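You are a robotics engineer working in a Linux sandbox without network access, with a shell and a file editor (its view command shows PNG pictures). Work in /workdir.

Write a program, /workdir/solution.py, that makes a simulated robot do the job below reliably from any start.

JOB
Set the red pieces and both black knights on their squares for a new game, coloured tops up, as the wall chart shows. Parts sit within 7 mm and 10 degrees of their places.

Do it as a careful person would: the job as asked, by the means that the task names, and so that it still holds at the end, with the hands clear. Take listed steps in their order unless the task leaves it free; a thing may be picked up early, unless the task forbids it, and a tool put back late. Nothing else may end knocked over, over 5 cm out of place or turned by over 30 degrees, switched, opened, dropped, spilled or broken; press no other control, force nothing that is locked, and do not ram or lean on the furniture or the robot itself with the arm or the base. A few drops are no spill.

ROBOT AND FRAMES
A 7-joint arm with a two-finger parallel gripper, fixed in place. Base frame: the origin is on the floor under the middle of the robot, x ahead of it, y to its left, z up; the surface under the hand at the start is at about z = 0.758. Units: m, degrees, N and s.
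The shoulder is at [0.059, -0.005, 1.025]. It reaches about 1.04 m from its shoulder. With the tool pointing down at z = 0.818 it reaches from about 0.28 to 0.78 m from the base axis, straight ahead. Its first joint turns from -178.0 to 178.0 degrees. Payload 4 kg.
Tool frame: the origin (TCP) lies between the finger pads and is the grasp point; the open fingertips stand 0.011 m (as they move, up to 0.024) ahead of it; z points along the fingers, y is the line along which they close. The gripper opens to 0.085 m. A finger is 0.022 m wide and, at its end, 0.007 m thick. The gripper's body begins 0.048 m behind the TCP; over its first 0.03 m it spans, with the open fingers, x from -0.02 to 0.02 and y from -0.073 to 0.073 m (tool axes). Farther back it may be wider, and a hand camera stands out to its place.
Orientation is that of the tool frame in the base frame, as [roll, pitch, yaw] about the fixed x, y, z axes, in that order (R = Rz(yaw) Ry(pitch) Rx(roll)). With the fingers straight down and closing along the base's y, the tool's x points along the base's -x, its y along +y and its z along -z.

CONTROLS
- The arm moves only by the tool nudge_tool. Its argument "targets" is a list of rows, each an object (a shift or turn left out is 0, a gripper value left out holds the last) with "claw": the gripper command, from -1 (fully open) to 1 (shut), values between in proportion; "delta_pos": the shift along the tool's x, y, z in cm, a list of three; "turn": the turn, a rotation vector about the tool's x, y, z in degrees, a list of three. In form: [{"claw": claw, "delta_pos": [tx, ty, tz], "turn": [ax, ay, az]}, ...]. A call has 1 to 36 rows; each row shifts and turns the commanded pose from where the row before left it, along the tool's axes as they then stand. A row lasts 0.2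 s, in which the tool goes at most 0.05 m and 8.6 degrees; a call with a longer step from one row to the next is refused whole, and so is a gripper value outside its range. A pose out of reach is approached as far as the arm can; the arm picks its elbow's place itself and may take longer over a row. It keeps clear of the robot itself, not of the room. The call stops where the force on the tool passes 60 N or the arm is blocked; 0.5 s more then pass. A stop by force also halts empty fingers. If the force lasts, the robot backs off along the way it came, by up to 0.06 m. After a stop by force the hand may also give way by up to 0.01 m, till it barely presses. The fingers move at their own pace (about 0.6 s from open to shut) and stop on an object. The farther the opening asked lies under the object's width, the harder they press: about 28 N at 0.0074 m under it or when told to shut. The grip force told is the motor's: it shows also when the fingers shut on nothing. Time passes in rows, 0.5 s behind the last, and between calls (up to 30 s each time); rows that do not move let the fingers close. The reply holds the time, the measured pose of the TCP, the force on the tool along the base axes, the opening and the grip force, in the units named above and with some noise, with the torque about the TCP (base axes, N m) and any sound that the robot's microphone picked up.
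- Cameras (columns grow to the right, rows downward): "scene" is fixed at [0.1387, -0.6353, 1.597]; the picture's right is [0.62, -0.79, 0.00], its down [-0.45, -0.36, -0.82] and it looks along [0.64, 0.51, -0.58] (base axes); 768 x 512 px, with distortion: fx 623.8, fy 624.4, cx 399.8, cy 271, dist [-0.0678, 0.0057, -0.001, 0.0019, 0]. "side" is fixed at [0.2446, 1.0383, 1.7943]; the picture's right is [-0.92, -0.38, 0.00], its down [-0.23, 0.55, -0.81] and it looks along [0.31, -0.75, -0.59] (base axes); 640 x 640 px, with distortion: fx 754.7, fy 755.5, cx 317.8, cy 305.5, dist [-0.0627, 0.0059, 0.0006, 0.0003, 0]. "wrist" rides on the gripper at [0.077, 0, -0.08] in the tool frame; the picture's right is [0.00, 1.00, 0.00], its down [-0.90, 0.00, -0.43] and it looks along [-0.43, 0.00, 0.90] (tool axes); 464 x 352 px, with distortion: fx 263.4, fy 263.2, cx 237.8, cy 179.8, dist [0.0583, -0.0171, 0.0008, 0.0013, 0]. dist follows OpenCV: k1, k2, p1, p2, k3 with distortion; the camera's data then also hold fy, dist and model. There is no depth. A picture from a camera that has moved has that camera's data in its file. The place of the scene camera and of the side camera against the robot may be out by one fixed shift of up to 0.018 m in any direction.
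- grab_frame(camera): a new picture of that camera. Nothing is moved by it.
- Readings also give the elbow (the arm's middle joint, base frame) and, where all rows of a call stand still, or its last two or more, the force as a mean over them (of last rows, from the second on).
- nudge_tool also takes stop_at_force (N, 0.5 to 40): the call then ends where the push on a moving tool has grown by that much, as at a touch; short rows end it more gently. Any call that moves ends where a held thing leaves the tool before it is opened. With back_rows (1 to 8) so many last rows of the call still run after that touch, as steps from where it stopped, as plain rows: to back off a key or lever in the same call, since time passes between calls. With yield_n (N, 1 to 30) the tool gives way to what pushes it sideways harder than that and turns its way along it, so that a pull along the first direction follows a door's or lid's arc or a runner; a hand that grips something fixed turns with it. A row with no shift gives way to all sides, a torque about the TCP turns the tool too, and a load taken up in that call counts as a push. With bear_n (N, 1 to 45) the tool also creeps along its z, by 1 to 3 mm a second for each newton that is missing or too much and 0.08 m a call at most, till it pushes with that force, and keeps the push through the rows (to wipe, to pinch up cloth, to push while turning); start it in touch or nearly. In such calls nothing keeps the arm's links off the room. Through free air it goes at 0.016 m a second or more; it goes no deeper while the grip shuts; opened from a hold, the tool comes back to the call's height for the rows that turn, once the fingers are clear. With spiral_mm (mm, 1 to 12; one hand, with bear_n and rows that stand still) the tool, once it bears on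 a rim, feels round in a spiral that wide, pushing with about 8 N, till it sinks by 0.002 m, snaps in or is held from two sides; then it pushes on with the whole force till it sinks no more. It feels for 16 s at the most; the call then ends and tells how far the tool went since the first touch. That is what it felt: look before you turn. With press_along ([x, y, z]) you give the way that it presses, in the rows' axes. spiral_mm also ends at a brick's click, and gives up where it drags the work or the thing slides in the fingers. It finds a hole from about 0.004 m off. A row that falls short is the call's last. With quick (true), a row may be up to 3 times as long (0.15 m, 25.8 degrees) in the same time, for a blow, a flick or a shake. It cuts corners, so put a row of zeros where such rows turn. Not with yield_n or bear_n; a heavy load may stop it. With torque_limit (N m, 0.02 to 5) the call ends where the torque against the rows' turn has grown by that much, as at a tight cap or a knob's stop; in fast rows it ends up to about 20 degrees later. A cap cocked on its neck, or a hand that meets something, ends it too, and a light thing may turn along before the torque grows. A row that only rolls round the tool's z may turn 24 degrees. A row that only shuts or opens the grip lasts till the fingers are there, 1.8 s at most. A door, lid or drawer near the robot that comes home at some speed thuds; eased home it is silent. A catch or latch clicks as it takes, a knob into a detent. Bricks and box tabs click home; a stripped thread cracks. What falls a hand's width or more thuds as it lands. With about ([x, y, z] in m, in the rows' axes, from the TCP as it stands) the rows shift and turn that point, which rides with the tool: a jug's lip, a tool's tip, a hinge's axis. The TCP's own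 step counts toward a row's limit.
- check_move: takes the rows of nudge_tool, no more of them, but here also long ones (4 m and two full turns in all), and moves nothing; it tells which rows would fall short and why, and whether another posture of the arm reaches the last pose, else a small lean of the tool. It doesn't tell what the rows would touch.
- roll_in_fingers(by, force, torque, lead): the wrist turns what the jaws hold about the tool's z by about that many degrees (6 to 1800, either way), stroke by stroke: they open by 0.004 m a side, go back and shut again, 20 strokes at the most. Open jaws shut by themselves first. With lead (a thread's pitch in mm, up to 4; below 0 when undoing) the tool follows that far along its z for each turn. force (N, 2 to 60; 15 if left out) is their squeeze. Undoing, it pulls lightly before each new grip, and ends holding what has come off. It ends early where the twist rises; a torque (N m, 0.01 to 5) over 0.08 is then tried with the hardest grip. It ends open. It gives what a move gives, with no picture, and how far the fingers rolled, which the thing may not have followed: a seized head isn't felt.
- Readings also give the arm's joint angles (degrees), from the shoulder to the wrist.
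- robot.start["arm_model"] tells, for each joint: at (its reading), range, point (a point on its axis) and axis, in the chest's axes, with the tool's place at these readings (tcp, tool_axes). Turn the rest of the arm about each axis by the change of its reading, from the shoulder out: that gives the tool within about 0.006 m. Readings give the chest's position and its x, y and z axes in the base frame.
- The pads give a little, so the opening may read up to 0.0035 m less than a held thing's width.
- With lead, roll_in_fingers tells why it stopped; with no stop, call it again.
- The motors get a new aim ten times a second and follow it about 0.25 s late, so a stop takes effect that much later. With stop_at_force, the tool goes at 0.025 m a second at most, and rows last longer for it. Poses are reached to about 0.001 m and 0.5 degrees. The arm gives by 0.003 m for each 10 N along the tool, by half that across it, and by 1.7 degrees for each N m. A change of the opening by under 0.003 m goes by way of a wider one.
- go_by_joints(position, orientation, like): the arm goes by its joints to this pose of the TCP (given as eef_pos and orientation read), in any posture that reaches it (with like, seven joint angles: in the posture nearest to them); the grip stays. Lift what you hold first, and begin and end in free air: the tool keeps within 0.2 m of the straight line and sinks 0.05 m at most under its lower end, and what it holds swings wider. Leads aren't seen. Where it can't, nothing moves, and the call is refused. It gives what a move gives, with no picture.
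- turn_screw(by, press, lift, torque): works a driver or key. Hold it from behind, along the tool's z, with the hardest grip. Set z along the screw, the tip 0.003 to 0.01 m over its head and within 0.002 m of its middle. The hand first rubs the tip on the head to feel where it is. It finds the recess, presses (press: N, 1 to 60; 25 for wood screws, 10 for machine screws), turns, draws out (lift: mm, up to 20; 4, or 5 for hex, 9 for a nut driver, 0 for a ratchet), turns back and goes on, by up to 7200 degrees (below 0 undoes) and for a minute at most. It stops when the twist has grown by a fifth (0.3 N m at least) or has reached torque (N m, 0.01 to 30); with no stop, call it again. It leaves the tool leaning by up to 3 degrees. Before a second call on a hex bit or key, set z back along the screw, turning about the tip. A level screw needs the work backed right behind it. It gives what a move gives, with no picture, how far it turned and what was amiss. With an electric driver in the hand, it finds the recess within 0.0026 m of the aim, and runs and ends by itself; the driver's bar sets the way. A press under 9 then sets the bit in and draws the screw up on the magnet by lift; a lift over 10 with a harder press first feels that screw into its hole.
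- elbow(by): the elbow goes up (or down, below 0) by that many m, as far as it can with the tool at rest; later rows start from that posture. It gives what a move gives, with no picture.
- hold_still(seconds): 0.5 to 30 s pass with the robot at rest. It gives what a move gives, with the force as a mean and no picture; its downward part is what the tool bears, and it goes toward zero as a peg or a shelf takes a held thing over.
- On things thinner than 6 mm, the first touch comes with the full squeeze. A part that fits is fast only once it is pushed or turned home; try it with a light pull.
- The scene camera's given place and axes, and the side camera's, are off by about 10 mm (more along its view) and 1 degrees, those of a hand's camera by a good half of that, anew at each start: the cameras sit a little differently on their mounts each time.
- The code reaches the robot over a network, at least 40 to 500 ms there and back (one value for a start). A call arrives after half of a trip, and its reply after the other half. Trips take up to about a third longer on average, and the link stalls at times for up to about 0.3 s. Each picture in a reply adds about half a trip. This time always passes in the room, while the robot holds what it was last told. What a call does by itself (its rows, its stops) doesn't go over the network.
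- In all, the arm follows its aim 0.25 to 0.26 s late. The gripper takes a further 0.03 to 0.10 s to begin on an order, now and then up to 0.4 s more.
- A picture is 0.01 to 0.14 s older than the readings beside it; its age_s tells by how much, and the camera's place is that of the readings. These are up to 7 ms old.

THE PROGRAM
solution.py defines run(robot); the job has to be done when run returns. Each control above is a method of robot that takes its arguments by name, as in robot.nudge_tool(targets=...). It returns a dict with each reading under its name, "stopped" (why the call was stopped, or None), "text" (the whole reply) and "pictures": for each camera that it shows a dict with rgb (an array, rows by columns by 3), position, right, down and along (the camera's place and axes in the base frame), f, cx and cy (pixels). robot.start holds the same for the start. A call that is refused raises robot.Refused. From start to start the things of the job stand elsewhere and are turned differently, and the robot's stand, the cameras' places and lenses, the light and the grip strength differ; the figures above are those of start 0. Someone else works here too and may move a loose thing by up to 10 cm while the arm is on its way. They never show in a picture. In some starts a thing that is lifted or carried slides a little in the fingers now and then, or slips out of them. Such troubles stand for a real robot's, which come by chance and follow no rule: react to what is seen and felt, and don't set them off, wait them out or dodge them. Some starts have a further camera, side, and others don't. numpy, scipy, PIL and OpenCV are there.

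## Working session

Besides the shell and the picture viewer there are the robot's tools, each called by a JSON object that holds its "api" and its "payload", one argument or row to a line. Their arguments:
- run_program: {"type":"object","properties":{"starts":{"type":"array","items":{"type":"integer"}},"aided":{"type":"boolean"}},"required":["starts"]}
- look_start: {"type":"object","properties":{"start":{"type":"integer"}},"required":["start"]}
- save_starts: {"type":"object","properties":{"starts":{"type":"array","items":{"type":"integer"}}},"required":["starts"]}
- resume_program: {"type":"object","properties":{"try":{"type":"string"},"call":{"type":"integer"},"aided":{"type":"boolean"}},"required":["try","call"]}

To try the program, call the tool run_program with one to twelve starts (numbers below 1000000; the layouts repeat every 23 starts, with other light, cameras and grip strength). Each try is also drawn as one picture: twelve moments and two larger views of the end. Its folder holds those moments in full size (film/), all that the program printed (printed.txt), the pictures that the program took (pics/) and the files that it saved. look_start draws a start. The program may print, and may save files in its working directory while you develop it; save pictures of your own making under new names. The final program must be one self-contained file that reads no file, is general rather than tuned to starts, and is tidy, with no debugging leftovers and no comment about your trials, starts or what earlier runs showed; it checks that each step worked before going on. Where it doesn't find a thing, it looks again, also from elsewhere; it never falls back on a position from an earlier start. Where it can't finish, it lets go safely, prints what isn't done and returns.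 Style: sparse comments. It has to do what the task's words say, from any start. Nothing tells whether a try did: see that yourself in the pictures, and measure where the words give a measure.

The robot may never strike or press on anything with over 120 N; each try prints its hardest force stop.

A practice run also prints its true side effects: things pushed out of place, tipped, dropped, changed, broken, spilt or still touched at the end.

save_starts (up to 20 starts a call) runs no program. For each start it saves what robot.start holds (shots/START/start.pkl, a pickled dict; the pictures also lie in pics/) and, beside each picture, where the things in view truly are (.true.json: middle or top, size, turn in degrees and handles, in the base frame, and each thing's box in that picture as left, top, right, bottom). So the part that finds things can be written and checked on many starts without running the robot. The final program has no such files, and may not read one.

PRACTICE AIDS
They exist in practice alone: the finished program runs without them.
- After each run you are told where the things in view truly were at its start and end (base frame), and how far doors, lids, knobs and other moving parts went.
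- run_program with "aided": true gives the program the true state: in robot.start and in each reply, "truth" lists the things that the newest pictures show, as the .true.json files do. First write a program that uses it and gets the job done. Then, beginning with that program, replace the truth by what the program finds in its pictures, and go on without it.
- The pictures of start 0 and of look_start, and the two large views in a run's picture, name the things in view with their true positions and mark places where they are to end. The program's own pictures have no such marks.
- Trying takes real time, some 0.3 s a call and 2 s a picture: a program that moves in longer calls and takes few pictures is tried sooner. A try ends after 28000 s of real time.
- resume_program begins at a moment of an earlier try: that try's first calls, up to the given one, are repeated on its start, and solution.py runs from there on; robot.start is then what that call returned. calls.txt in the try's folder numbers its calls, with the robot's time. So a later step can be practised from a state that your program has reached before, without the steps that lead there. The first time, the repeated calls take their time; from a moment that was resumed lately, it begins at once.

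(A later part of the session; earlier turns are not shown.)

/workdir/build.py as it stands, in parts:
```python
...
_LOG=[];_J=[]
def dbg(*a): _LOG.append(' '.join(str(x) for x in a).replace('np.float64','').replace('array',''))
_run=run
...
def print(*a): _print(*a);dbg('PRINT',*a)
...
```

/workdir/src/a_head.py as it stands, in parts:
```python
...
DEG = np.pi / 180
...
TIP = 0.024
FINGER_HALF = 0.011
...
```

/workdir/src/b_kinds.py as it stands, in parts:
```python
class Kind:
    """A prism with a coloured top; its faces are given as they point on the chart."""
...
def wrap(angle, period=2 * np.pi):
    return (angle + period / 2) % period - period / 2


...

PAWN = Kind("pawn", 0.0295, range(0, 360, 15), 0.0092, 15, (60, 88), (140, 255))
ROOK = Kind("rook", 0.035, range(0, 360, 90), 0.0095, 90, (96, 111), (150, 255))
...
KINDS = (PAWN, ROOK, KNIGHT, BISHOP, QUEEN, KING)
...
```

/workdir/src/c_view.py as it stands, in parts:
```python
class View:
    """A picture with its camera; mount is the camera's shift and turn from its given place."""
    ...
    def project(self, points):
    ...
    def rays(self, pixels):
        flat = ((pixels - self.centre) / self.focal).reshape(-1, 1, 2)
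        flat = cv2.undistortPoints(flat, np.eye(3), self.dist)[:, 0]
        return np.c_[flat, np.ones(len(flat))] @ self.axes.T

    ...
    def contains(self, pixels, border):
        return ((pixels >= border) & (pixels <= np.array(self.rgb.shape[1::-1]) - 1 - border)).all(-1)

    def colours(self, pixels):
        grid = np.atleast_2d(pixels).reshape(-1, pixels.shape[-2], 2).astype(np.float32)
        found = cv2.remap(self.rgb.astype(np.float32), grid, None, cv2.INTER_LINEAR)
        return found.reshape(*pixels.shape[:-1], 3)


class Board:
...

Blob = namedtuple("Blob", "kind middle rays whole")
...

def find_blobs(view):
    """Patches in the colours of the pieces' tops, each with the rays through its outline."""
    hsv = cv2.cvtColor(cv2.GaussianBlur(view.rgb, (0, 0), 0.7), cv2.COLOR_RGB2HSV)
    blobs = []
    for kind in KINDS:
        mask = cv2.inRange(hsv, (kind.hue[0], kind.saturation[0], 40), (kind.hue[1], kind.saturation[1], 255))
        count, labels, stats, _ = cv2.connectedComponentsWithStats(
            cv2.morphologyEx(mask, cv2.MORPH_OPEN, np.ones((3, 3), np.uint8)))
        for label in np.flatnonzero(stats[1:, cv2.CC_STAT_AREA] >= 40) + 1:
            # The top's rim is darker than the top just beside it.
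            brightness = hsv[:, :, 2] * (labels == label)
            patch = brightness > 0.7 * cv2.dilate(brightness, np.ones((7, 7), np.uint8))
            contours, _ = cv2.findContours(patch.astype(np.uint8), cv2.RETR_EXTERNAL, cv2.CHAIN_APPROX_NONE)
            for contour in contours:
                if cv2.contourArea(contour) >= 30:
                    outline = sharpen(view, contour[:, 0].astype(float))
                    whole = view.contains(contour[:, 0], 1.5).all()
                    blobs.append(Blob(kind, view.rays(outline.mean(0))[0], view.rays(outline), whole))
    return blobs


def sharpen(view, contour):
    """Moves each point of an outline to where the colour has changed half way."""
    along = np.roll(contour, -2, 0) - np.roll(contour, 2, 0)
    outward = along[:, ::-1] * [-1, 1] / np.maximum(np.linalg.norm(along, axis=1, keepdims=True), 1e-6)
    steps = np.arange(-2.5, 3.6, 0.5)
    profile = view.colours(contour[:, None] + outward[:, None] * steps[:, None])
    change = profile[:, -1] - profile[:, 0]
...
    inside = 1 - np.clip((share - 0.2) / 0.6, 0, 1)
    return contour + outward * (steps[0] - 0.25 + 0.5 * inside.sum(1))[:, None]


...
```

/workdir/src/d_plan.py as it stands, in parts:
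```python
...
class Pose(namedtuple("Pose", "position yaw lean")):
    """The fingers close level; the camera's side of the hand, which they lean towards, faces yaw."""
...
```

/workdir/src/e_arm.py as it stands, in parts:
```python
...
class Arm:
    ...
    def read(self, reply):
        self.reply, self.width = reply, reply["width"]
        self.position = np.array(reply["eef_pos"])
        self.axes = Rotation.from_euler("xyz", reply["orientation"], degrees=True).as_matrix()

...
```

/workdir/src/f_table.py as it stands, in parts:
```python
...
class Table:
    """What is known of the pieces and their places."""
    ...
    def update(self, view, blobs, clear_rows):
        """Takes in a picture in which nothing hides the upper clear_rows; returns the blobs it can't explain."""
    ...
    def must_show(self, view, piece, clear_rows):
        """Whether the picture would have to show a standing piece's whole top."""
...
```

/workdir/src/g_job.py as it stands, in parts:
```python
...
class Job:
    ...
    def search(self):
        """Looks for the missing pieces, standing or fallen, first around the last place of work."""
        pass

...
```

View /workdir/v/a.png

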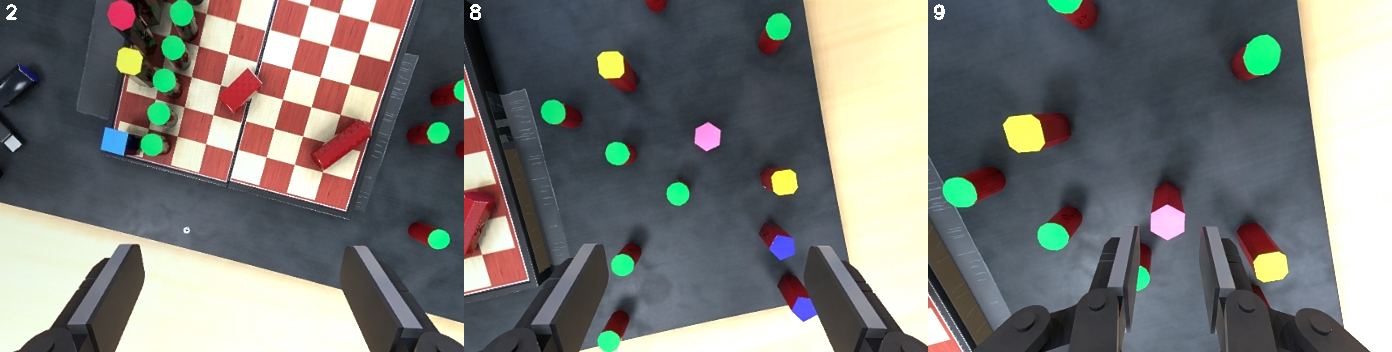

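```bash
cd /workdir && cat > t5.py <<'E'
import pickle,glob,json,collections,re
exec(''.join(open(f).read() for f in sorted(glob.glob('src/[abc]_*.py'))))
np.set_printoptions(precision=0,suppress=True,linewidth=170)
K={k.name:k for k in KINDS}
def truth(s): return [(K[t['name'].split()[-1]],np.r_[t['centre'][:2],t['foot_top_z'][1]]) for t in json.load(open(glob.glob(f'shots/{s%23}/pics/*scene.true.json')[0]))['things']]
def col(v,top):
    px=v.project(top+np.array([[0,0,0],[.003,0,0],[-.003,0,0],[0,.003,0],[0,-.003,0]]))
    if not v.contains(px,8).all(): return
    c=v.colours(px)[0] if v.colours(px).ndim==3 else v.colours(px)
    if c.std(0).max()>8: return
    return cv2.cvtColor(np.uint8([[c.mean(0)]]),cv2.COLOR_RGB2HSV)[0,0]
rows=collections.defaultdict(list)
for f in sorted(glob.glob('runs/0*/log.pkl')):
    L=pickle.load(open(f,'rb'))
    if not isinstance(L,dict) or '007' in f or L['board'] is None: continue
    s=int(re.search(r'start(\d+)',f)[1]);per=collections.defaultdict(list)
    for p,r,q,h in L['pics'][:40]:
        v=View(p,L['mount'])
        for k,top in truth(s):
            c=col(v,top)
            if c is not None and c[2]>120 and (k.hue[0]-10<c[0]<k.hue[1]+6) and c[1]>35: per[k.name].append(c)
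    print(f[5:16],' '.join(f"{k[:2]} {np.percentile(per[k],3,0)[:2]}{np.percentile(per[k],97,0)[:2]}" for k in K if per[k]))
for s in range(23):
    st=pickle.load(open(f'shots/{s}/start.pkl','rb'));im=st['pictures']['wrist']['rgb']
    hsv=cv2.cvtColor(cv2.GaussianBlur(im,(0,0),.7),cv2.COLOR_RGB2HSV);o=''
    for k,lo,hi in (('pa',(55,90,150),(90,255,255)),('ro',(92,90,150),(111,255,255)),('kn',(112,90,120),(135,255,255)),('bi',(24,115,170),(38,255,255)),('qu',(140,40,170),(168,170,255)),('ki',(168,150,150),(177,255,255))):
        m=cv2.erode(cv2.inRange(hsv,lo,hi),np.ones((4,4),np.uint8))>0
        if m.sum()>8: o+=f' {k}{np.median(hsv[m],0)}'
    print(s,round(im.mean()),o)
E
python3 t5.py
```

```text
008_start3/ pa [ 74. 235.][ 75. 247.] ro [100. 219.][105. 249.] kn [120. 187.][120. 189.] bi [ 29. 234.][ 30. 255.] qu [154. 101.][156. 108.] ki [173. 207.][173. 207.]
009_start0/ pa [ 74. 233.][ 74. 246.] ro [102. 204.][104. 250.] kn [120. 182.][120. 188.] bi [ 29. 208.][ 30. 255.] qu [153.  89.][159. 110.] ki [173. 208.][173. 214.]
009_start1/ pa [ 74. 237.][ 75. 249.] ro [104. 241.][106. 252.] kn [120. 186.][120. 192.] bi [ 29. 255.][ 29. 255.] qu [158. 116.][158. 120.] ki [173. 211.][173. 215.]
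009_start2/ pa [ 74. 239.][ 74. 250.] ro [104. 235.][105. 253.] kn [120. 185.][120. 193.] bi [ 28. 183.][ 30. 255.] qu [160. 115.][160. 117.] ki [173. 209.][173. 218.]
009_start4/ pa [ 73. 231.][ 74. 249.] ro [103. 215.][105. 250.] kn [120. 179.][121. 189.] bi [ 27. 230.][ 29. 255.] qu [161. 112.][163. 120.] ki [174. 214.][174. 218.]
010_start3/ pa [ 74. 232.][ 75. 246.] ro [103. 227.][104. 248.] kn [120. 188.][120. 189.] bi [ 29. 227.][ 30. 255.] qu [153.  98.][156. 108.] ki [172. 202.][172. 207.]
011_start3/ pa [ 74. 232.][ 75. 247.] ro [101. 228.][105. 250.] kn [119. 187.][120. 191.] bi [ 29. 225.][ 30. 255.] qu [153. 100.][158. 116.] ki [172. 202.][173. 212.]
012_start3/ pa [ 74. 211.][ 76. 244.] ro [102. 221.][102. 221.] kn [119. 167.][120. 183.] bi [ 30. 121.][ 31. 211.] qu [150.  47.][154.  95.]
0 125  pa[ 74. 238. 201.] ro[104. 221. 252.] kn[120. 185. 214.] bi[ 29. 230. 242.] qu[159. 114. 222.]
1 116  pa[ 74. 242. 165.] ro[105. 229. 227.] kn[120. 190. 178.] bi[ 29. 250. 195.] ki[173. 214. 176.]
2 100  ro[105. 233. 186.] bi[ 27. 233. 187.]
3 140  pa[ 74. 240. 210.] ro[102. 215. 254.] kn[120. 188. 208.] bi[ 30. 239. 240.] qu[157. 113. 218.] ki[172. 208. 225.]
4 132  pa[ 73. 236. 189.] ro[104. 233. 242.] kn[121. 183. 195.] bi[ 28. 246. 251.] qu[163. 119. 247.] ki[174. 210. 200.]
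5 132  pa[ 73. 235. 186.] ro[104. 233. 243.] kn[120. 184. 193.] bi[ 27. 247. 230.] qu[161. 118. 237.]
6 134  pa[ 74. 240. 169.] ro[105. 242. 228.] kn[120. 186. 172.] ki[173. 216. 170.]
7 125  pa[ 74. 239. 192.] ro[104. 230. 246.] kn[120. 186. 195.] bi[ 29. 251. 235.] qu[159. 113. 235.] ki[173. 212. 216.]
8 136  pa[ 74. 240. 185.] ro[104. 219. 238.] kn[121. 185. 199.] bi[ 28. 224. 236.] qu[161. 116. 233.] ki[173. 214. 213.]
9 132  pa[ 73. 240. 185.] ro[104. 234. 241.] kn[120. 184. 190.] bi[ 28. 252. 230.] qu[163. 119. 239.] ki[174. 212. 220.]
10 129  pa[ 74. 240. 172.] ro[105. 244. 236.] kn[120. 187. 178.] bi[ 28. 253. 224.] qu[160. 122. 209.] ki[173. 211. 198.]
11 123  pa[ 73. 242. 160.] ro[104. 246. 213.] kn[121. 186. 162.] ki[174. 214. 187.]
12 122  pa[ 74. 241. 160.] ro[105. 244. 214.] kn[120. 187. 166.] bi[ 27. 249. 218.] ki[174. 212. 191.]
13 138  pa[ 74. 241. 178.] ro[105. 245. 247.] kn[120. 188. 187.] bi[ 28. 252. 229.] qu[158. 118. 222.] ki[173. 212. 203.]
14 99  bi[ 27. 252. 177.]
15 113  ro[104. 246. 194.] kn[121. 188. 153.] bi[ 27. 251. 195.] ki[174. 218. 172.]
16 105  pa[ 73. 239. 180.] ro[104. 225. 203.] kn[122. 183. 174.] bi[ 25. 232. 246.] qu[166. 128. 237.] ki[175. 219. 212.]
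17 132  pa[ 74. 235. 177.] ro[105. 240. 236.] kn[120. 185. 178.] bi[ 28. 245. 230.] ki[173. 212. 207.]
18 128  pa[ 74. 242. 179.] ro[105. 242. 236.] kn[120. 189. 182.] bi[ 29. 249. 220.] qu[156. 110. 218.] ki[172. 211. 201.]
19 137  pa[ 74. 236. 198.] ro[104. 241. 250.] kn[120. 185. 202.] bi[ 29. 236. 251.] qu[159. 111. 251.] ki[173. 213. 218.]
20 116  ro[104. 248. 195.] kn[121. 188. 150.] bi[ 27. 253. 198.] ki[174. 218. 178.]
21 139  pa[ 74. 233. 191.] ro[105. 219. 244.] kn[120. 185. 182.] bi[ 29. 238. 241.] qu[160. 117. 223.] ki[173. 212. 199.]
22 143  pa[ 74. 238. 195.] ro[104. 217. 243.] kn[120. 186. 196.] bi[ 28. 243. 234.] qu[159. 112. 238.] ki[173. 211. 215.]
```

```bash
cd /workdir && python3 - <<'E'
s=open('src/b_kinds.py').read()
i=s.index('PAWN = Kind');j=s.index('KINDS =')
s=s[:i]+'''PAWN = Kind("pawn", 0.0295, range(0, 360, 15), 0.0092, 15, (58, 90), (110, 255))
ROOK = Kind("rook", 0.035, range(0, 360, 90), 0.0095, 90, (91, 111), (120, 255))
KNIGHT = Kind("knight", 0.040, range(36, 360, 72), 0.0088, 72, (112, 134), (110, 255))
BISHOP = Kind("bishop", 0.040, range(0, 360, 45), (0.0092, 0.0105), 90, (22, 38), (100, 255))
QUEEN = Kind("queen", 0.046, range(0, 360, 60), 0.0092, 60, (140, 171), (35, 160))
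KING = Kind("king", 0.051, range(0, 360, 45), 0.0095, 45, (165, 177), (161, 255))
'''+s[j:]
open('src/b_kinds.py','w').write(s)
s=open('src/c_view.py').read()
i=s.index('def find_blobs');j=s.index('def sharpen')
s=s[:i]+'''def find_blobs(view):
    """Patches in the colours of the pieces' tops, each with the rays through its outline."""
    hsv = cv2.cvtColor(cv2.GaussianBlur(view.rgb, (0, 0), 0.7), cv2.COLOR_RGB2HSV)
    blobs = []
    for kind in KINDS:
        mask = cv2.inRange(hsv, (kind.hue[0], kind.saturation[0], 35), (kind.hue[1], kind.saturation[1], 255))
        mask = cv2.morphologyEx(mask, cv2.MORPH_OPEN, np.ones((3, 3), np.uint8)) > 0
        # A top is brighter than its own rim, and its colour is purer than that of what lies behind it.
        purity, brightness = hsv[:, :, 1] * mask, hsv[:, :, 2] * mask
        mask &= brightness > 0.7 * cv2.dilate(brightness, np.ones((7, 7), np.uint8))
        mask &= purity > 0.6 * cv2.dilate(cv2.erode(purity, np.ones((3, 3), np.uint8)), np.ones((9, 9), np.uint8))
        contours, parents = cv2.findContours(mask.astype(np.uint8), cv2.RETR_CCOMP, cv2.CHAIN_APPROX_NONE)
        for number, contour in enumerate(contours):
            if parents[0, number, 3] < 0 and 30 <= cv2.contourArea(contour) < 6000:
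                outline = sharpen(view, contour[:, 0].astype(float))
                blobs.append(Blob(kind, view.rays(outline.mean(0))[0], view.rays(outline)))
    return blobs


'''+s[j:]
s=s.replace('"kind middle rays whole"','"kind middle rays"')
open('src/c_view.py','w').write(s)
E
cat > t6.py <<'E'
import pickle,glob,json,collections,re,sys,time
exec(''.join(open(f).read() for f in sorted(glob.glob('src/[a-f]_*.py'))))
def dbg(*a): pass
np.set_printoptions(precision=1,suppress=True,linewidth=170)
K={k.name:k for k in KINDS}
def alter(p,g):
    q=dict(p);x=(p['rgb']/255.)**2.2*np.array(g);q['rgb']=(np.clip(x,0,1)**(1/2.2)*255).astype(np.uint8);return q
for d in ['008_start3','009_start0','009_start1','009_start2','009_start4','012_start3']:
    L=pickle.load(open(f'runs/{d}/log.pkl','rb'));B=Board(*L['board']);P=L['pics'][:10] if '012' in d else L['pics'][1:15]
    T=Table(B)
    for p,r,q,h in P:
        v=View(p,L['mount']);T.update(v,find_blobs(v),0)
    ref=[replace(p) for p in T.pieces];o=f'{d} n={len(ref)}'
    for g in ([1,1,1],[.35]*3,[2]*3,[1.2,1,.8],[.8,1,1.25]):
        miss=collections.Counter();tot=0;err=[];new=0
        for p,r,q,h in P:
            v=View(alter(p,g),L['mount']);T.pieces=[replace(x,seen=0) for x in ref];mine=list(T.pieces)
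            R=Pose(*q).axes;rows=v.project(np.array(r['eef_pos'])+R@[FINGER_HALF,0,TIP])[1]-8
            ms=[T.must_show(v,x,rows) for x in mine]
            T.update(v,find_blobs(v),0);new+=sum(x not in mine for x in T.pieces)
            for x,x0,m in zip(mine,ref,ms):
                tot+=m
                if m and not x.seen: miss[x.kind.name[:2]]+=1
                if x.seen: err.append([np.linalg.norm(x.foot-x0.foot)*1000,0 if x.kind is PAWN else abs(wrap(x.yaw-x0.yaw,x.kind.symmetry))/DEG])
        o+=f' | {dict(miss)}/{tot} +{new} {np.max(err,0)}'
    print(o)
E
time python3 t6.py; python3 t3.py runs/009_start0 runs/009_start2 2>&1 | grep -v "^[89]" | sed 's/np.float64//g' | head
```

```text
008_start3 n=32 | {}/58 +0 [2.9 2.9] | {}/58 +0 [2.9 3. ] | {}/58 +0 [2.9 3.6] | {}/58 +0 [2.9 2.9] | {}/58 +0 [2.9 3.2]
009_start0 n=32 | {}/49 +0 [2.3 1.2] | {}/49 +0 [2.3 1.2] | {'bi': 1}/49 +0 [2.3 2.4] | {}/49 +0 [2.3 1.2] | {}/49 +0 [2.3 1.3]
009_start1 n=32 | {}/45 +0 [2.2 1.2] | {}/45 +0 [2.2 1.2] | {}/45 +0 [2.2 0.9] | {}/45 +0 [2.2 1.3] | {}/45 +0 [2.2 1.2]
009_start2 n=32 | {}/46 +0 [2.8 3. ] | {}/46 +0 [2.8 3. ] | {}/46 +0 [2.8 2.9] | {}/46 +0 [2.7 2.8] | {}/46 +0 [2.8 3. ]
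009_start4 n=32 | {}/47 +0 [3.5 1.6] | {}/47 +0 [3.5 1.6] | {}/47 +0 [2.  1.3] | {}/47 +0 [3.5 1.6] | {}/47 +0 [3.5 1.5]
012_start3 n=29 | {'pa': 1}/51 +0 [2.3 1.8] | {'pa': 1}/51 +0 [2.3 1.9] | {'ro': 1, 'bi': 2, 'qu': 4, 'pa': 1}/51 +0 [2.2 1.6] | {'pa': 1}/51 +0 [2.2 2.2] | {'qu': 2, 'pa': 1}/51 +0 [2.3 2. ]
runs/009_start0 held 24 [[0.98, 0.99, 1.0, 1.01, 1.16], [0.88, 0.92, 1.0, 1.0, 1.0], [0.84, 0.85, 0.99, 1.0, 1.0]]
{'pawn': (338, [0.468, 0.99, 1.011, 1.038, 1.049]), 'rook': (69, [0.985, 0.993, 1.012, 1.03, 1.03]), 'knight': (77, [0.995, 0.998, 1.01, 1.03, 1.034]), 'bishop': (84, [1.001, 1.004, 1.02, 1.048, 1.056]), 'queen': (46, [1.006, 1.007, 1.017, 1.029, 1.03]), 'king': (45, [0.999, 1.002, 1.015, 1.026, 1.029])}
runs/009_start2 held 19 [[0.97, 0.98, 0.99, 1.0, 1.15], [0.83, 0.88, 1.0, 1.0, 1.0], [0.7, 0.82, 0.97, 1.0, 1.0]]
{'pawn': (312, [0.978, 0.986, 1.015, 1.043, 1.048]), 'rook': (66, [0.982, 0.984, 1.012, 1.028, 1.033]), 'knight': (73, [0.994, 1.0, 1.014, 1.037, 1.04]), 'bishop': (77, [0.987, 0.998, 1.024, 1.053, 1.057]), 'queen': (35, [1.007, 1.01, 1.021, 1.036, 1.044]), 'king': (41, [0.989, 1.002, 1.017, 1.034, 1.037])}
real	0m42.390s
user	0m41.242s
sys	0m3.775s
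```

```bash
cd /workdir; ls; ls src runs; wc -l src/*.py; cat build.py
```

```text
build.py
cal1.py
cal2.py
col.py
dev_drop.py
kin.py
mont.py
old_f_job.txt
pics
probe_base.py
runs
shots
show.py
solution.py
src
start0
summ.py
t2.py
t3.py
t4.py
t5.py
t6.py
t_plan.py
t_vis.py
v
runs:
003_start0
004_start0
005_start18
005_start2
005_start21
005_start22
005_start37
005_start9
006_start0
007_start0
008_start0
008_start1
008_start3
009_start0
009_start1
009_start2
009_start4
010_start3
011_start3
012_start3

src:
a_head.py
b_kinds.py
c_view.py
d_plan.py
e_arm.py
f_table.py
g_job.py
   36 src/a_head.py
   53 src/b_kinds.py
  201 src/c_view.py
  272 src/d_plan.py
  104 src/e_arm.py
  140 src/f_table.py
  304 src/g_job.py
 1110 total
import glob,sys,re
s=''.join(open(f).read() for f in sorted(glob.glob('/workdir/src/*.py')))
if 'final' in sys.argv:
    s=''.join(l for l in s.splitlines(True) if '#DBG' not in l)
else:
    s+='''

np.set_printoptions(precision=1,suppress=True,linewidth=200)
_LOG=[];_J=[]
def dbg(*a): _LOG.append(' '.join(str(x) for x in a).replace('np.float64','').replace('array',''))
_run=run
_print=print
def print(*a): _print(*a);dbg('PRINT',*a)
_init=Job.__init__
def _i(self,robot): _init(self,robot);_J.append(self)
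Job.__init__=_i
_pic=Job.picture
_P=[]
def _p(self):
    p=_pic(self);_P.append((p,{k:v for k,v in self.arm.reply.items() if k!='pictures'},self.arm.pose,self.held.kind.name if self.held else None));dbg('   pic',len(_P)-1);return p
Job.picture=_p
def run(robot):
    import pickle
    try: _run(robot)
    finally:
        open('dbg.txt','w').write('\\n'.join(_LOG))
        j=_J[0]
        pickle.dump({'mount':j.mount,'board':j.table and np.r_[j.table.board.origin,j.table.board.yaw],'pieces':j.table and [(p.kind.name,p.foot,p.yaw,p.lying,p.votes) for p in j.table.pieces],'pics':[(p,r,tuple(q),h) for p,r,q,h in _P]},open('log.pkl','wb'))
'''
for a in sys.argv[1:]:
    if a.endswith('.py'): s+=open(a).read()
open('/workdir/solution.py','w').write(s)
```

```bash
cd /workdir; cat src/a_head.py src/b_kinds.py src/c_view.py
```

```text
"""Sets up the chess board as the wall chart shows, guided by the wrist camera.

Lengths are in metres and angles in radians. The board's frame has its origin on the fold,
x towards file A (away from the robot) and y towards rank 1 (black).
"""
from collections import Counter, namedtuple
from dataclasses import dataclass, replace
from itertools import product

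import cv2
import numpy as np
from scipy.optimize import least_squares
from scipy.spatial.transform import Rotation

DEG = np.pi / 180
UP = np.array([0.0, 0.0, 1.0])

DESK_Z = 0.758
SQUARE = 0.028
FOLD = 0.0035
BOARD_HALF = 0.123
BOARD_THICKNESS = 0.019

SHOULDER = np.array([0.06, 0.0, 1.025])
UPPER_ARM, FOREARM, HAND = 0.421, 0.314, 0.31
TIP = 0.024
FINGER_HALF = 0.011
FULL_OPENING = 0.085
CAMERA = np.array([0.077, 0.0, -0.08])
CLEAR_SIGHT = np.array([-0.26, 0.0, 0.966])

# Aims on the board, with the hand's yaw and lean in degrees; unlike leans tell the camera's depth from the board's.
CALIBRATION_VIEWS = ((0.03, -0.05, 0, 20), (0.0, -0.05, 60, 0), (0.0, -0.05, 75, 40), (-0.04, -0.05, 0, -5),
                     (0.0, -0.06, -50, 0), (-0.02, -0.06, -60, 35), (0.0, -0.14, 0, 15))
BOARD_SURVEY = ((0.08, 0.04), (-0.07, 0.04), (-0.07, -0.06), (0.08, -0.06))
SURVEY = ((0.07, 0.22), (-0.09, 0.22), (-0.07, 0.0), (0.08, 0.0), (0.08, -0.27), (-0.1, -0.27))

class Kind:
    """A prism with a coloured top; its faces are given as they point on the chart."""

    def __init__(self, name, height, faces, apothems, symmetry, hue, saturation):
        self.name, self.height, self.symmetry = name, height, symmetry * DEG
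        self.hue, self.saturation = hue, saturation
        self.faces = np.array(faces) * DEG
        self.apothems = np.resize(apothems, len(faces))
        normals = heading(self.faces)[:, :2]
        self.corners = np.array([np.linalg.solve(normals[[k - 1, k]], self.apothems[[k - 1, k]])
                                 for k in range(len(faces))])
        self.radius = np.linalg.norm(self.corners, axis=1).max()
        # The axis's height and the width when it lies on a face.
        self.rest, self.girth = self.apothems[0], self.span(self.faces[0] + 90 * DEG)[0]

    def outside(self, points, yaw):
        """How far points (from the prism's axis) lie outside its walls."""
        return (points[..., :2] @ heading(self.faces + yaw)[:, :2].T - self.apothems).max(-1)

    def span(self, angle):
        """The width along a direction, and how far the middle of that width is from the axis."""
        reach = self.corners @ heading(angle)[:2]
        return reach.max() - reach.min(), (reach.max() + reach.min()) / 2


def heading(angle):
    return np.stack([np.cos(angle), np.sin(angle), np.zeros_like(angle)], -1)


def turn(vector):
    return Rotation.from_rotvec(vector).as_matrix()


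def wrap(angle, period=2 * np.pi):
    return (angle + period / 2) % period - period / 2


def segment_distance(point, a, b):
    """How far a point is from the line between a and b, as seen from above."""
    point, along = (point - a)[:2], (b - a)[:2]
    return np.linalg.norm(point - along * np.clip(point @ along / max(along @ along, 1e-12), 0, 1))


PAWN = Kind("pawn", 0.0295, range(0, 360, 15), 0.0092, 15, (58, 90), (110, 255))
ROOK = Kind("rook", 0.035, range(0, 360, 90), 0.0095, 90, (91, 111), (120, 255))
KNIGHT = Kind("knight", 0.040, range(36, 360, 72), 0.0088, 72, (112, 134), (110, 255))
BISHOP = Kind("bishop", 0.040, range(0, 360, 45), (0.0092, 0.0105), 90, (22, 38), (100, 255))
QUEEN = Kind("queen", 0.046, range(0, 360, 60), 0.0092, 60, (140, 171), (35, 160))
KING = Kind("king", 0.051, range(0, 360, 45), 0.0095, 45, (165, 177), (161, 255))
KINDS = (PAWN, ROOK, KNIGHT, BISHOP, QUEEN, KING)
BACK_RANK = (ROOK, KNIGHT, BISHOP, QUEEN, KING, BISHOP, KNIGHT, ROOK)


class View:
    """A picture with its camera; mount is the camera's shift and turn from its given place."""

    def __init__(self, picture, mount=np.zeros(6)):
        self.picture, self.rgb = picture, np.ascontiguousarray(picture["rgb"])
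        given = Rotation.from_matrix(np.array([picture[k] for k in ("right", "down", "along")]).T)
        self.origin = np.array(picture["position"]) + given.apply(mount[:3])
        self.axes = given.as_matrix() @ turn(mount[3:])
        self.focal = np.array([picture["f"], picture.get("fy", picture["f"])])
        self.centre = np.array([picture["cx"], picture["cy"]])
        self.dist = np.array(picture.get("dist", np.zeros(5)), float)

    def project(self, points):
        local = (points - self.origin) @ self.axes
        x, y = np.moveaxis(np.clip(local[..., :2] / np.maximum(local[..., 2:], 1e-3), -2, 2), -1, 0)
        k1, k2, p1, p2, k3 = self.dist
        r = x * x + y * y
        s = 1 + r * (k1 + r * (k2 + r * k3))
        bent = [x * s + 2 * p1 * x * y + p2 * (r + 2 * x * x), y * s + p1 * (r + 2 * y * y) + 2 * p2 * x * y]
        return np.stack(bent, -1) * self.focal + self.centre

    def rays(self, pixels):
        flat = ((pixels - self.centre) / self.focal).reshape(-1, 1, 2)
        flat = cv2.undistortPoints(flat, np.eye(3), self.dist)[:, 0]
        return np.c_[flat, np.ones(len(flat))] @ self.axes.T

    def meet(self, rays, point, normal=UP):
        return self.origin + rays * ((point - self.origin) @ normal / (rays @ normal))[..., None]

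    def contains(self, pixels, border):
        return ((pixels >= border) & (pixels <= np.array(self.rgb.shape[1::-1]) - 1 - border)).all(-1)

    def colours(self, pixels):
        grid = np.atleast_2d(pixels).reshape(-1, pixels.shape[-2], 2).astype(np.float32)
        found = cv2.remap(self.rgb.astype(np.float32), grid, None, cv2.INTER_LINEAR)
        return found.reshape(*pixels.shape[:-1], 3)


class Board:
    def __init__(self, x, y, z, yaw):
        self.origin, self.yaw = np.array([x, y, z]), yaw
        self.axes = turn(UP * yaw)

    def point(self, u, v):
        return self.origin + np.stack([u, v, np.zeros_like(u)], -1) @ self.axes.T

    def square(self, file, rank):
        """The middle of a square; file 0 is A."""
        return self.point((3.5 - file) * SQUARE, (4.5 - rank) * SQUARE + np.sign(4.5 - rank) * FOLD / 2)

    def crossings(self):
        """The inner corners of the red half."""
        u, v = np.meshgrid(np.arange(-3, 4) * SQUARE, -np.arange(1, 4) * SQUARE - FOLD / 2)
        return self.point(u.ravel(), v.ravel())

    def corners(self):
        return self.point(*BOARD_HALF * np.array([[1, 1, -1, -1], [1, -1, -1, 1]]))

    def outside(self, points):
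        return np.abs((points - self.origin) @ self.axes)[..., :2].max(-1) - BOARD_HALF


def find_board(view):
    """Matches the squares' pattern in the picture as seen from above; None if it isn't there."""
    step, z = 0.002, DESK_Z + BOARD_THICKNESS
    xs, ys = np.arange(0.2, 1.15, step), np.arange(-0.7, 0.7, step)
    grid = np.stack(np.broadcast_arrays(xs[:, None], ys[None, :], z), -1)
    r, g, b = np.moveaxis(view.colours(view.project(grid)), -1, 0)
    dark = (r > 50) & (r > 1.5 * g) & (r > 1.5 * b)
    light = (g > 90) & (r > 0.92 * g) & (r < 1.3 * g)
    signal = light.astype(np.float32) - dark
    x, y = np.meshgrid(*[np.arange(-80, 81) * step] * 2, indexing="ij")
    best = (0.0, None)
    for yaw in np.arange(-40, 41, 2) * DEG:
        u, v = x * np.cos(yaw) + y * np.sin(yaw), y * np.cos(yaw) - x * np.sin(yaw)
        v = v - np.sign(v) * FOLD / 2
        pattern = -np.sign(np.sin(np.pi * u / SQUARE) * np.sin(np.pi * v / SQUARE))
        pattern = (pattern * (np.maximum(abs(u), abs(v)) < 4 * SQUARE)).astype(np.float32)
        match = cv2.matchTemplate(signal, pattern, cv2.TM_CCORR) / np.abs(pattern).sum()
        i, j = np.unravel_index(match.argmax(), match.shape)
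        if match[i, j] > best[0]:
            best = (match[i, j], Board(xs[i + 80], ys[j + 80], z, yaw))
    return best[1] if best[0] > 0.4 else None


def find_crossings(view, board):
    """The numbers and exact pixels of the board's crossings that the picture shows."""
    green = view.rgb[:, :, 1].astype(np.float32)
    saddle = np.array([[1, 1, 0], [-1, -1, 0], [1, -1, 0], [-1, 1, 0]]) @ board.axes.T * 0.005
    shifts = np.stack(np.meshgrid(*[np.arange(-0.012, 0.0121, 0.001)] * 2, [0.0]), -1).reshape(-1, 3)
    numbers, pixels = [], []
    for number, point in enumerate(board.crossings()):
        tried = view.project(point + shifts[:, None] + saddle)
        a, b, c, d = view.colours(tried)[..., 1].T
        contrast = abs(a + b - c - d) / 2 - abs(a - b) - abs(c - d)
        good = contrast > max(0.8 * contrast.max(), 45)
        if not good.any() or shifts[good].std(0).max() > 0.004:
            continue
        guess = view.project(point + shifts[good].mean(0))
        if view.contains(guess, 9):
            exact = cv2.cornerSubPix(green, np.float32([[guess]]), (5, 5), (-1, -1), (3, 30, 0.01))[0, 0]
            if np.linalg.norm(exact - guess) < 3.5:
                numbers.append(number)
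                pixels.append(exact)
    return np.array(numbers, int), np.reshape(pixels, (-1, 2))


def calibrate(pictures, board):
    """The wrist camera's mount and the board's place, and each picture's count of matching crossings."""
    x = np.r_[np.zeros(6), board.origin, board.yaw]
    scale = np.r_[[0.006] * 3, [0.012] * 3, 0.02, 0.02, 0.005, 0.02]
    start = x.copy()
    for _ in range(2):
        seen = [find_crossings(View(picture, x[:6]), Board(*x[6:])) for picture in pictures]

        def misses(x):
            points = Board(*x[6:]).crossings()
            return [View(picture, x[:6]).project(points[numbers]) - pixels
                    for picture, (numbers, pixels) in zip(pictures, seen)]

        def residuals(x):
            return np.r_[np.concatenate(misses(x)).ravel(), 0.3 * (x - start) / scale]

        x = least_squares(residuals, x, loss="soft_l1", f_scale=0.4, x_scale=scale).x
    return x[:6], Board(*x[6:]), [int((np.linalg.norm(miss, axis=1) < 1).sum()) for miss in misses(x)]


Blob = namedtuple("Blob", "kind middle rays")
Cap = namedtuple("Cap", "centre yaw scale cover purity")


def find_blobs(view):
    """Patches in the colours of the pieces' tops, each with the rays through its outline."""
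    hsv = cv2.cvtColor(cv2.GaussianBlur(view.rgb, (0, 0), 0.7), cv2.COLOR_RGB2HSV)
    blobs = []
    for kind in KINDS:
        mask = cv2.inRange(hsv, (kind.hue[0], kind.saturation[0], 35), (kind.hue[1], kind.saturation[1], 255))
        mask = cv2.morphologyEx(mask, cv2.MORPH_OPEN, np.ones((3, 3), np.uint8)) > 0
        # A top is brighter than its own rim, and its colour is purer than that of what lies behind it.
        purity, brightness = hsv[:, :, 1] * mask, hsv[:, :, 2] * mask
        mask &= brightness > 0.7 * cv2.dilate(brightness, np.ones((7, 7), np.uint8))
        mask &= purity > 0.6 * cv2.dilate(cv2.erode(purity, np.ones((3, 3), np.uint8)), np.ones((9, 9), np.uint8))
        contours, parents = cv2.findContours(mask.astype(np.uint8), cv2.RETR_CCOMP, cv2.CHAIN_APPROX_NONE)
        for number, contour in enumerate(contours):
            if parents[0, number, 3] < 0 and 30 <= cv2.contourArea(contour) < 6000:
                outline = sharpen(view, contour[:, 0].astype(float))
                blobs.append(Blob(kind, view.rays(outline.mean(0))[0], view.rays(outline)))
    return blobs


def sharpen(view, contour):
    """Moves each point of an outline to where the colour has changed half way."""
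    along = np.roll(contour, -2, 0) - np.roll(contour, 2, 0)
    outward = along[:, ::-1] * [-1, 1] / np.maximum(np.linalg.norm(along, axis=1, keepdims=True), 1e-6)
    steps = np.arange(-2.5, 3.6, 0.5)
    profile = view.colours(contour[:, None] + outward[:, None] * steps[:, None])
    change = profile[:, -1] - profile[:, 0]
    share = np.einsum("nsc,nc->ns", profile - profile[:, :1], change) / np.maximum((change ** 2).sum(1), 1)[:, None]
    inside = 1 - np.clip((share - 0.2) / 0.6, 0, 1)
    return contour + outward * (steps[0] - 0.25 + 0.5 * inside.sum(1))[:, None]


def fit_outline(kind, points):
    """Fits a kind's outline to a closed line in a plane, which reflections may add to and other things cut.

    cover is the share of the outline that the line traces, purity the share of the line that does so.
    """
    along = np.roll(points, -3, 0) - np.roll(points, 3, 0)
    inward = along[:, ::-1] * [-1, 1] / np.maximum(np.linalg.norm(along, axis=1, keepdims=True), 1e-9)
    votes = points + inward * np.sign(((points.mean(0) - points) * inward).sum()) * kind.rest
    weights = np.exp(-((votes[:, None] - votes) ** 2).sum(-1) / 0.005 ** 2)
    centre = np.average(votes, 0, weights[weights.sum(1).argmax()])
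    yaw = min(np.arange(0, kind.symmetry, 4 * DEG),
              key=lambda yaw: np.minimum(abs(kind.outside(points - centre, yaw)), 0.002).sum())
    scale = 1.0
    for spread in (1.5e-3, 1e-3, 7e-4, 5e-4, 4e-4, 4e-4, 4e-4, 4e-4):
        arms, normals = points - centre, heading(kind.faces + yaw)[:, :2]
        beyond = arms @ normals.T - scale * kind.apothems
        face = beyond.argmax(1)
        miss, n = beyond.max(1), normals[face]
        slopes = np.c_[n, arms[:, 0] * n[:, 1] - arms[:, 1] * n[:, 0], kind.apothems[face]]
        weighted = slopes.T / (1 + (miss / spread / 2) ** 2) ** 2
        step = np.linalg.solve(weighted @ slopes + np.diag([1e-3, 1e-3, 1e-5, 1e-6]), weighted @ miss)
        centre, yaw, scale = centre + step[:2], yaw + step[2], scale + step[3]
    on = arms[abs(miss) < 7e-4]
    sectors = np.unique(np.floor(np.arctan2(on[:, 1], on[:, 0]) / (15 * DEG)))
    return Cap(centre, wrap(yaw, kind.symmetry), scale, len(sectors) / 24, len(on) / len(points))


def redness(view, piece):
    """From -1 to 1, how red rather than black the piece's wall looks; 0 if no wall shows."""
    towards = view.origin - piece.top
    if (np.hypot(*towards[:2]) - piece.kind.radius) / towards[2] ** 2 < 0.9:
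        return 0.0
    around = heading(np.arctan2(towards[1], towards[0]) + np.linspace(-0.6, 0.6, 5)) * 0.009
    pixels = view.project(piece.top + around - UP * np.linspace(0.012, 0.022, 4)[:, None, None])
    r, g, b = np.moveaxis(view.colours(pixels), -1, 0)
    red, black = (r > 28) & (r > 2.8 * np.maximum(g, b)), (r < 45) & (r < 1.5 * np.maximum(g, b) + 3)
    return float(np.mean(red * 1.0 - black) * view.contains(pixels, 1).all())
```

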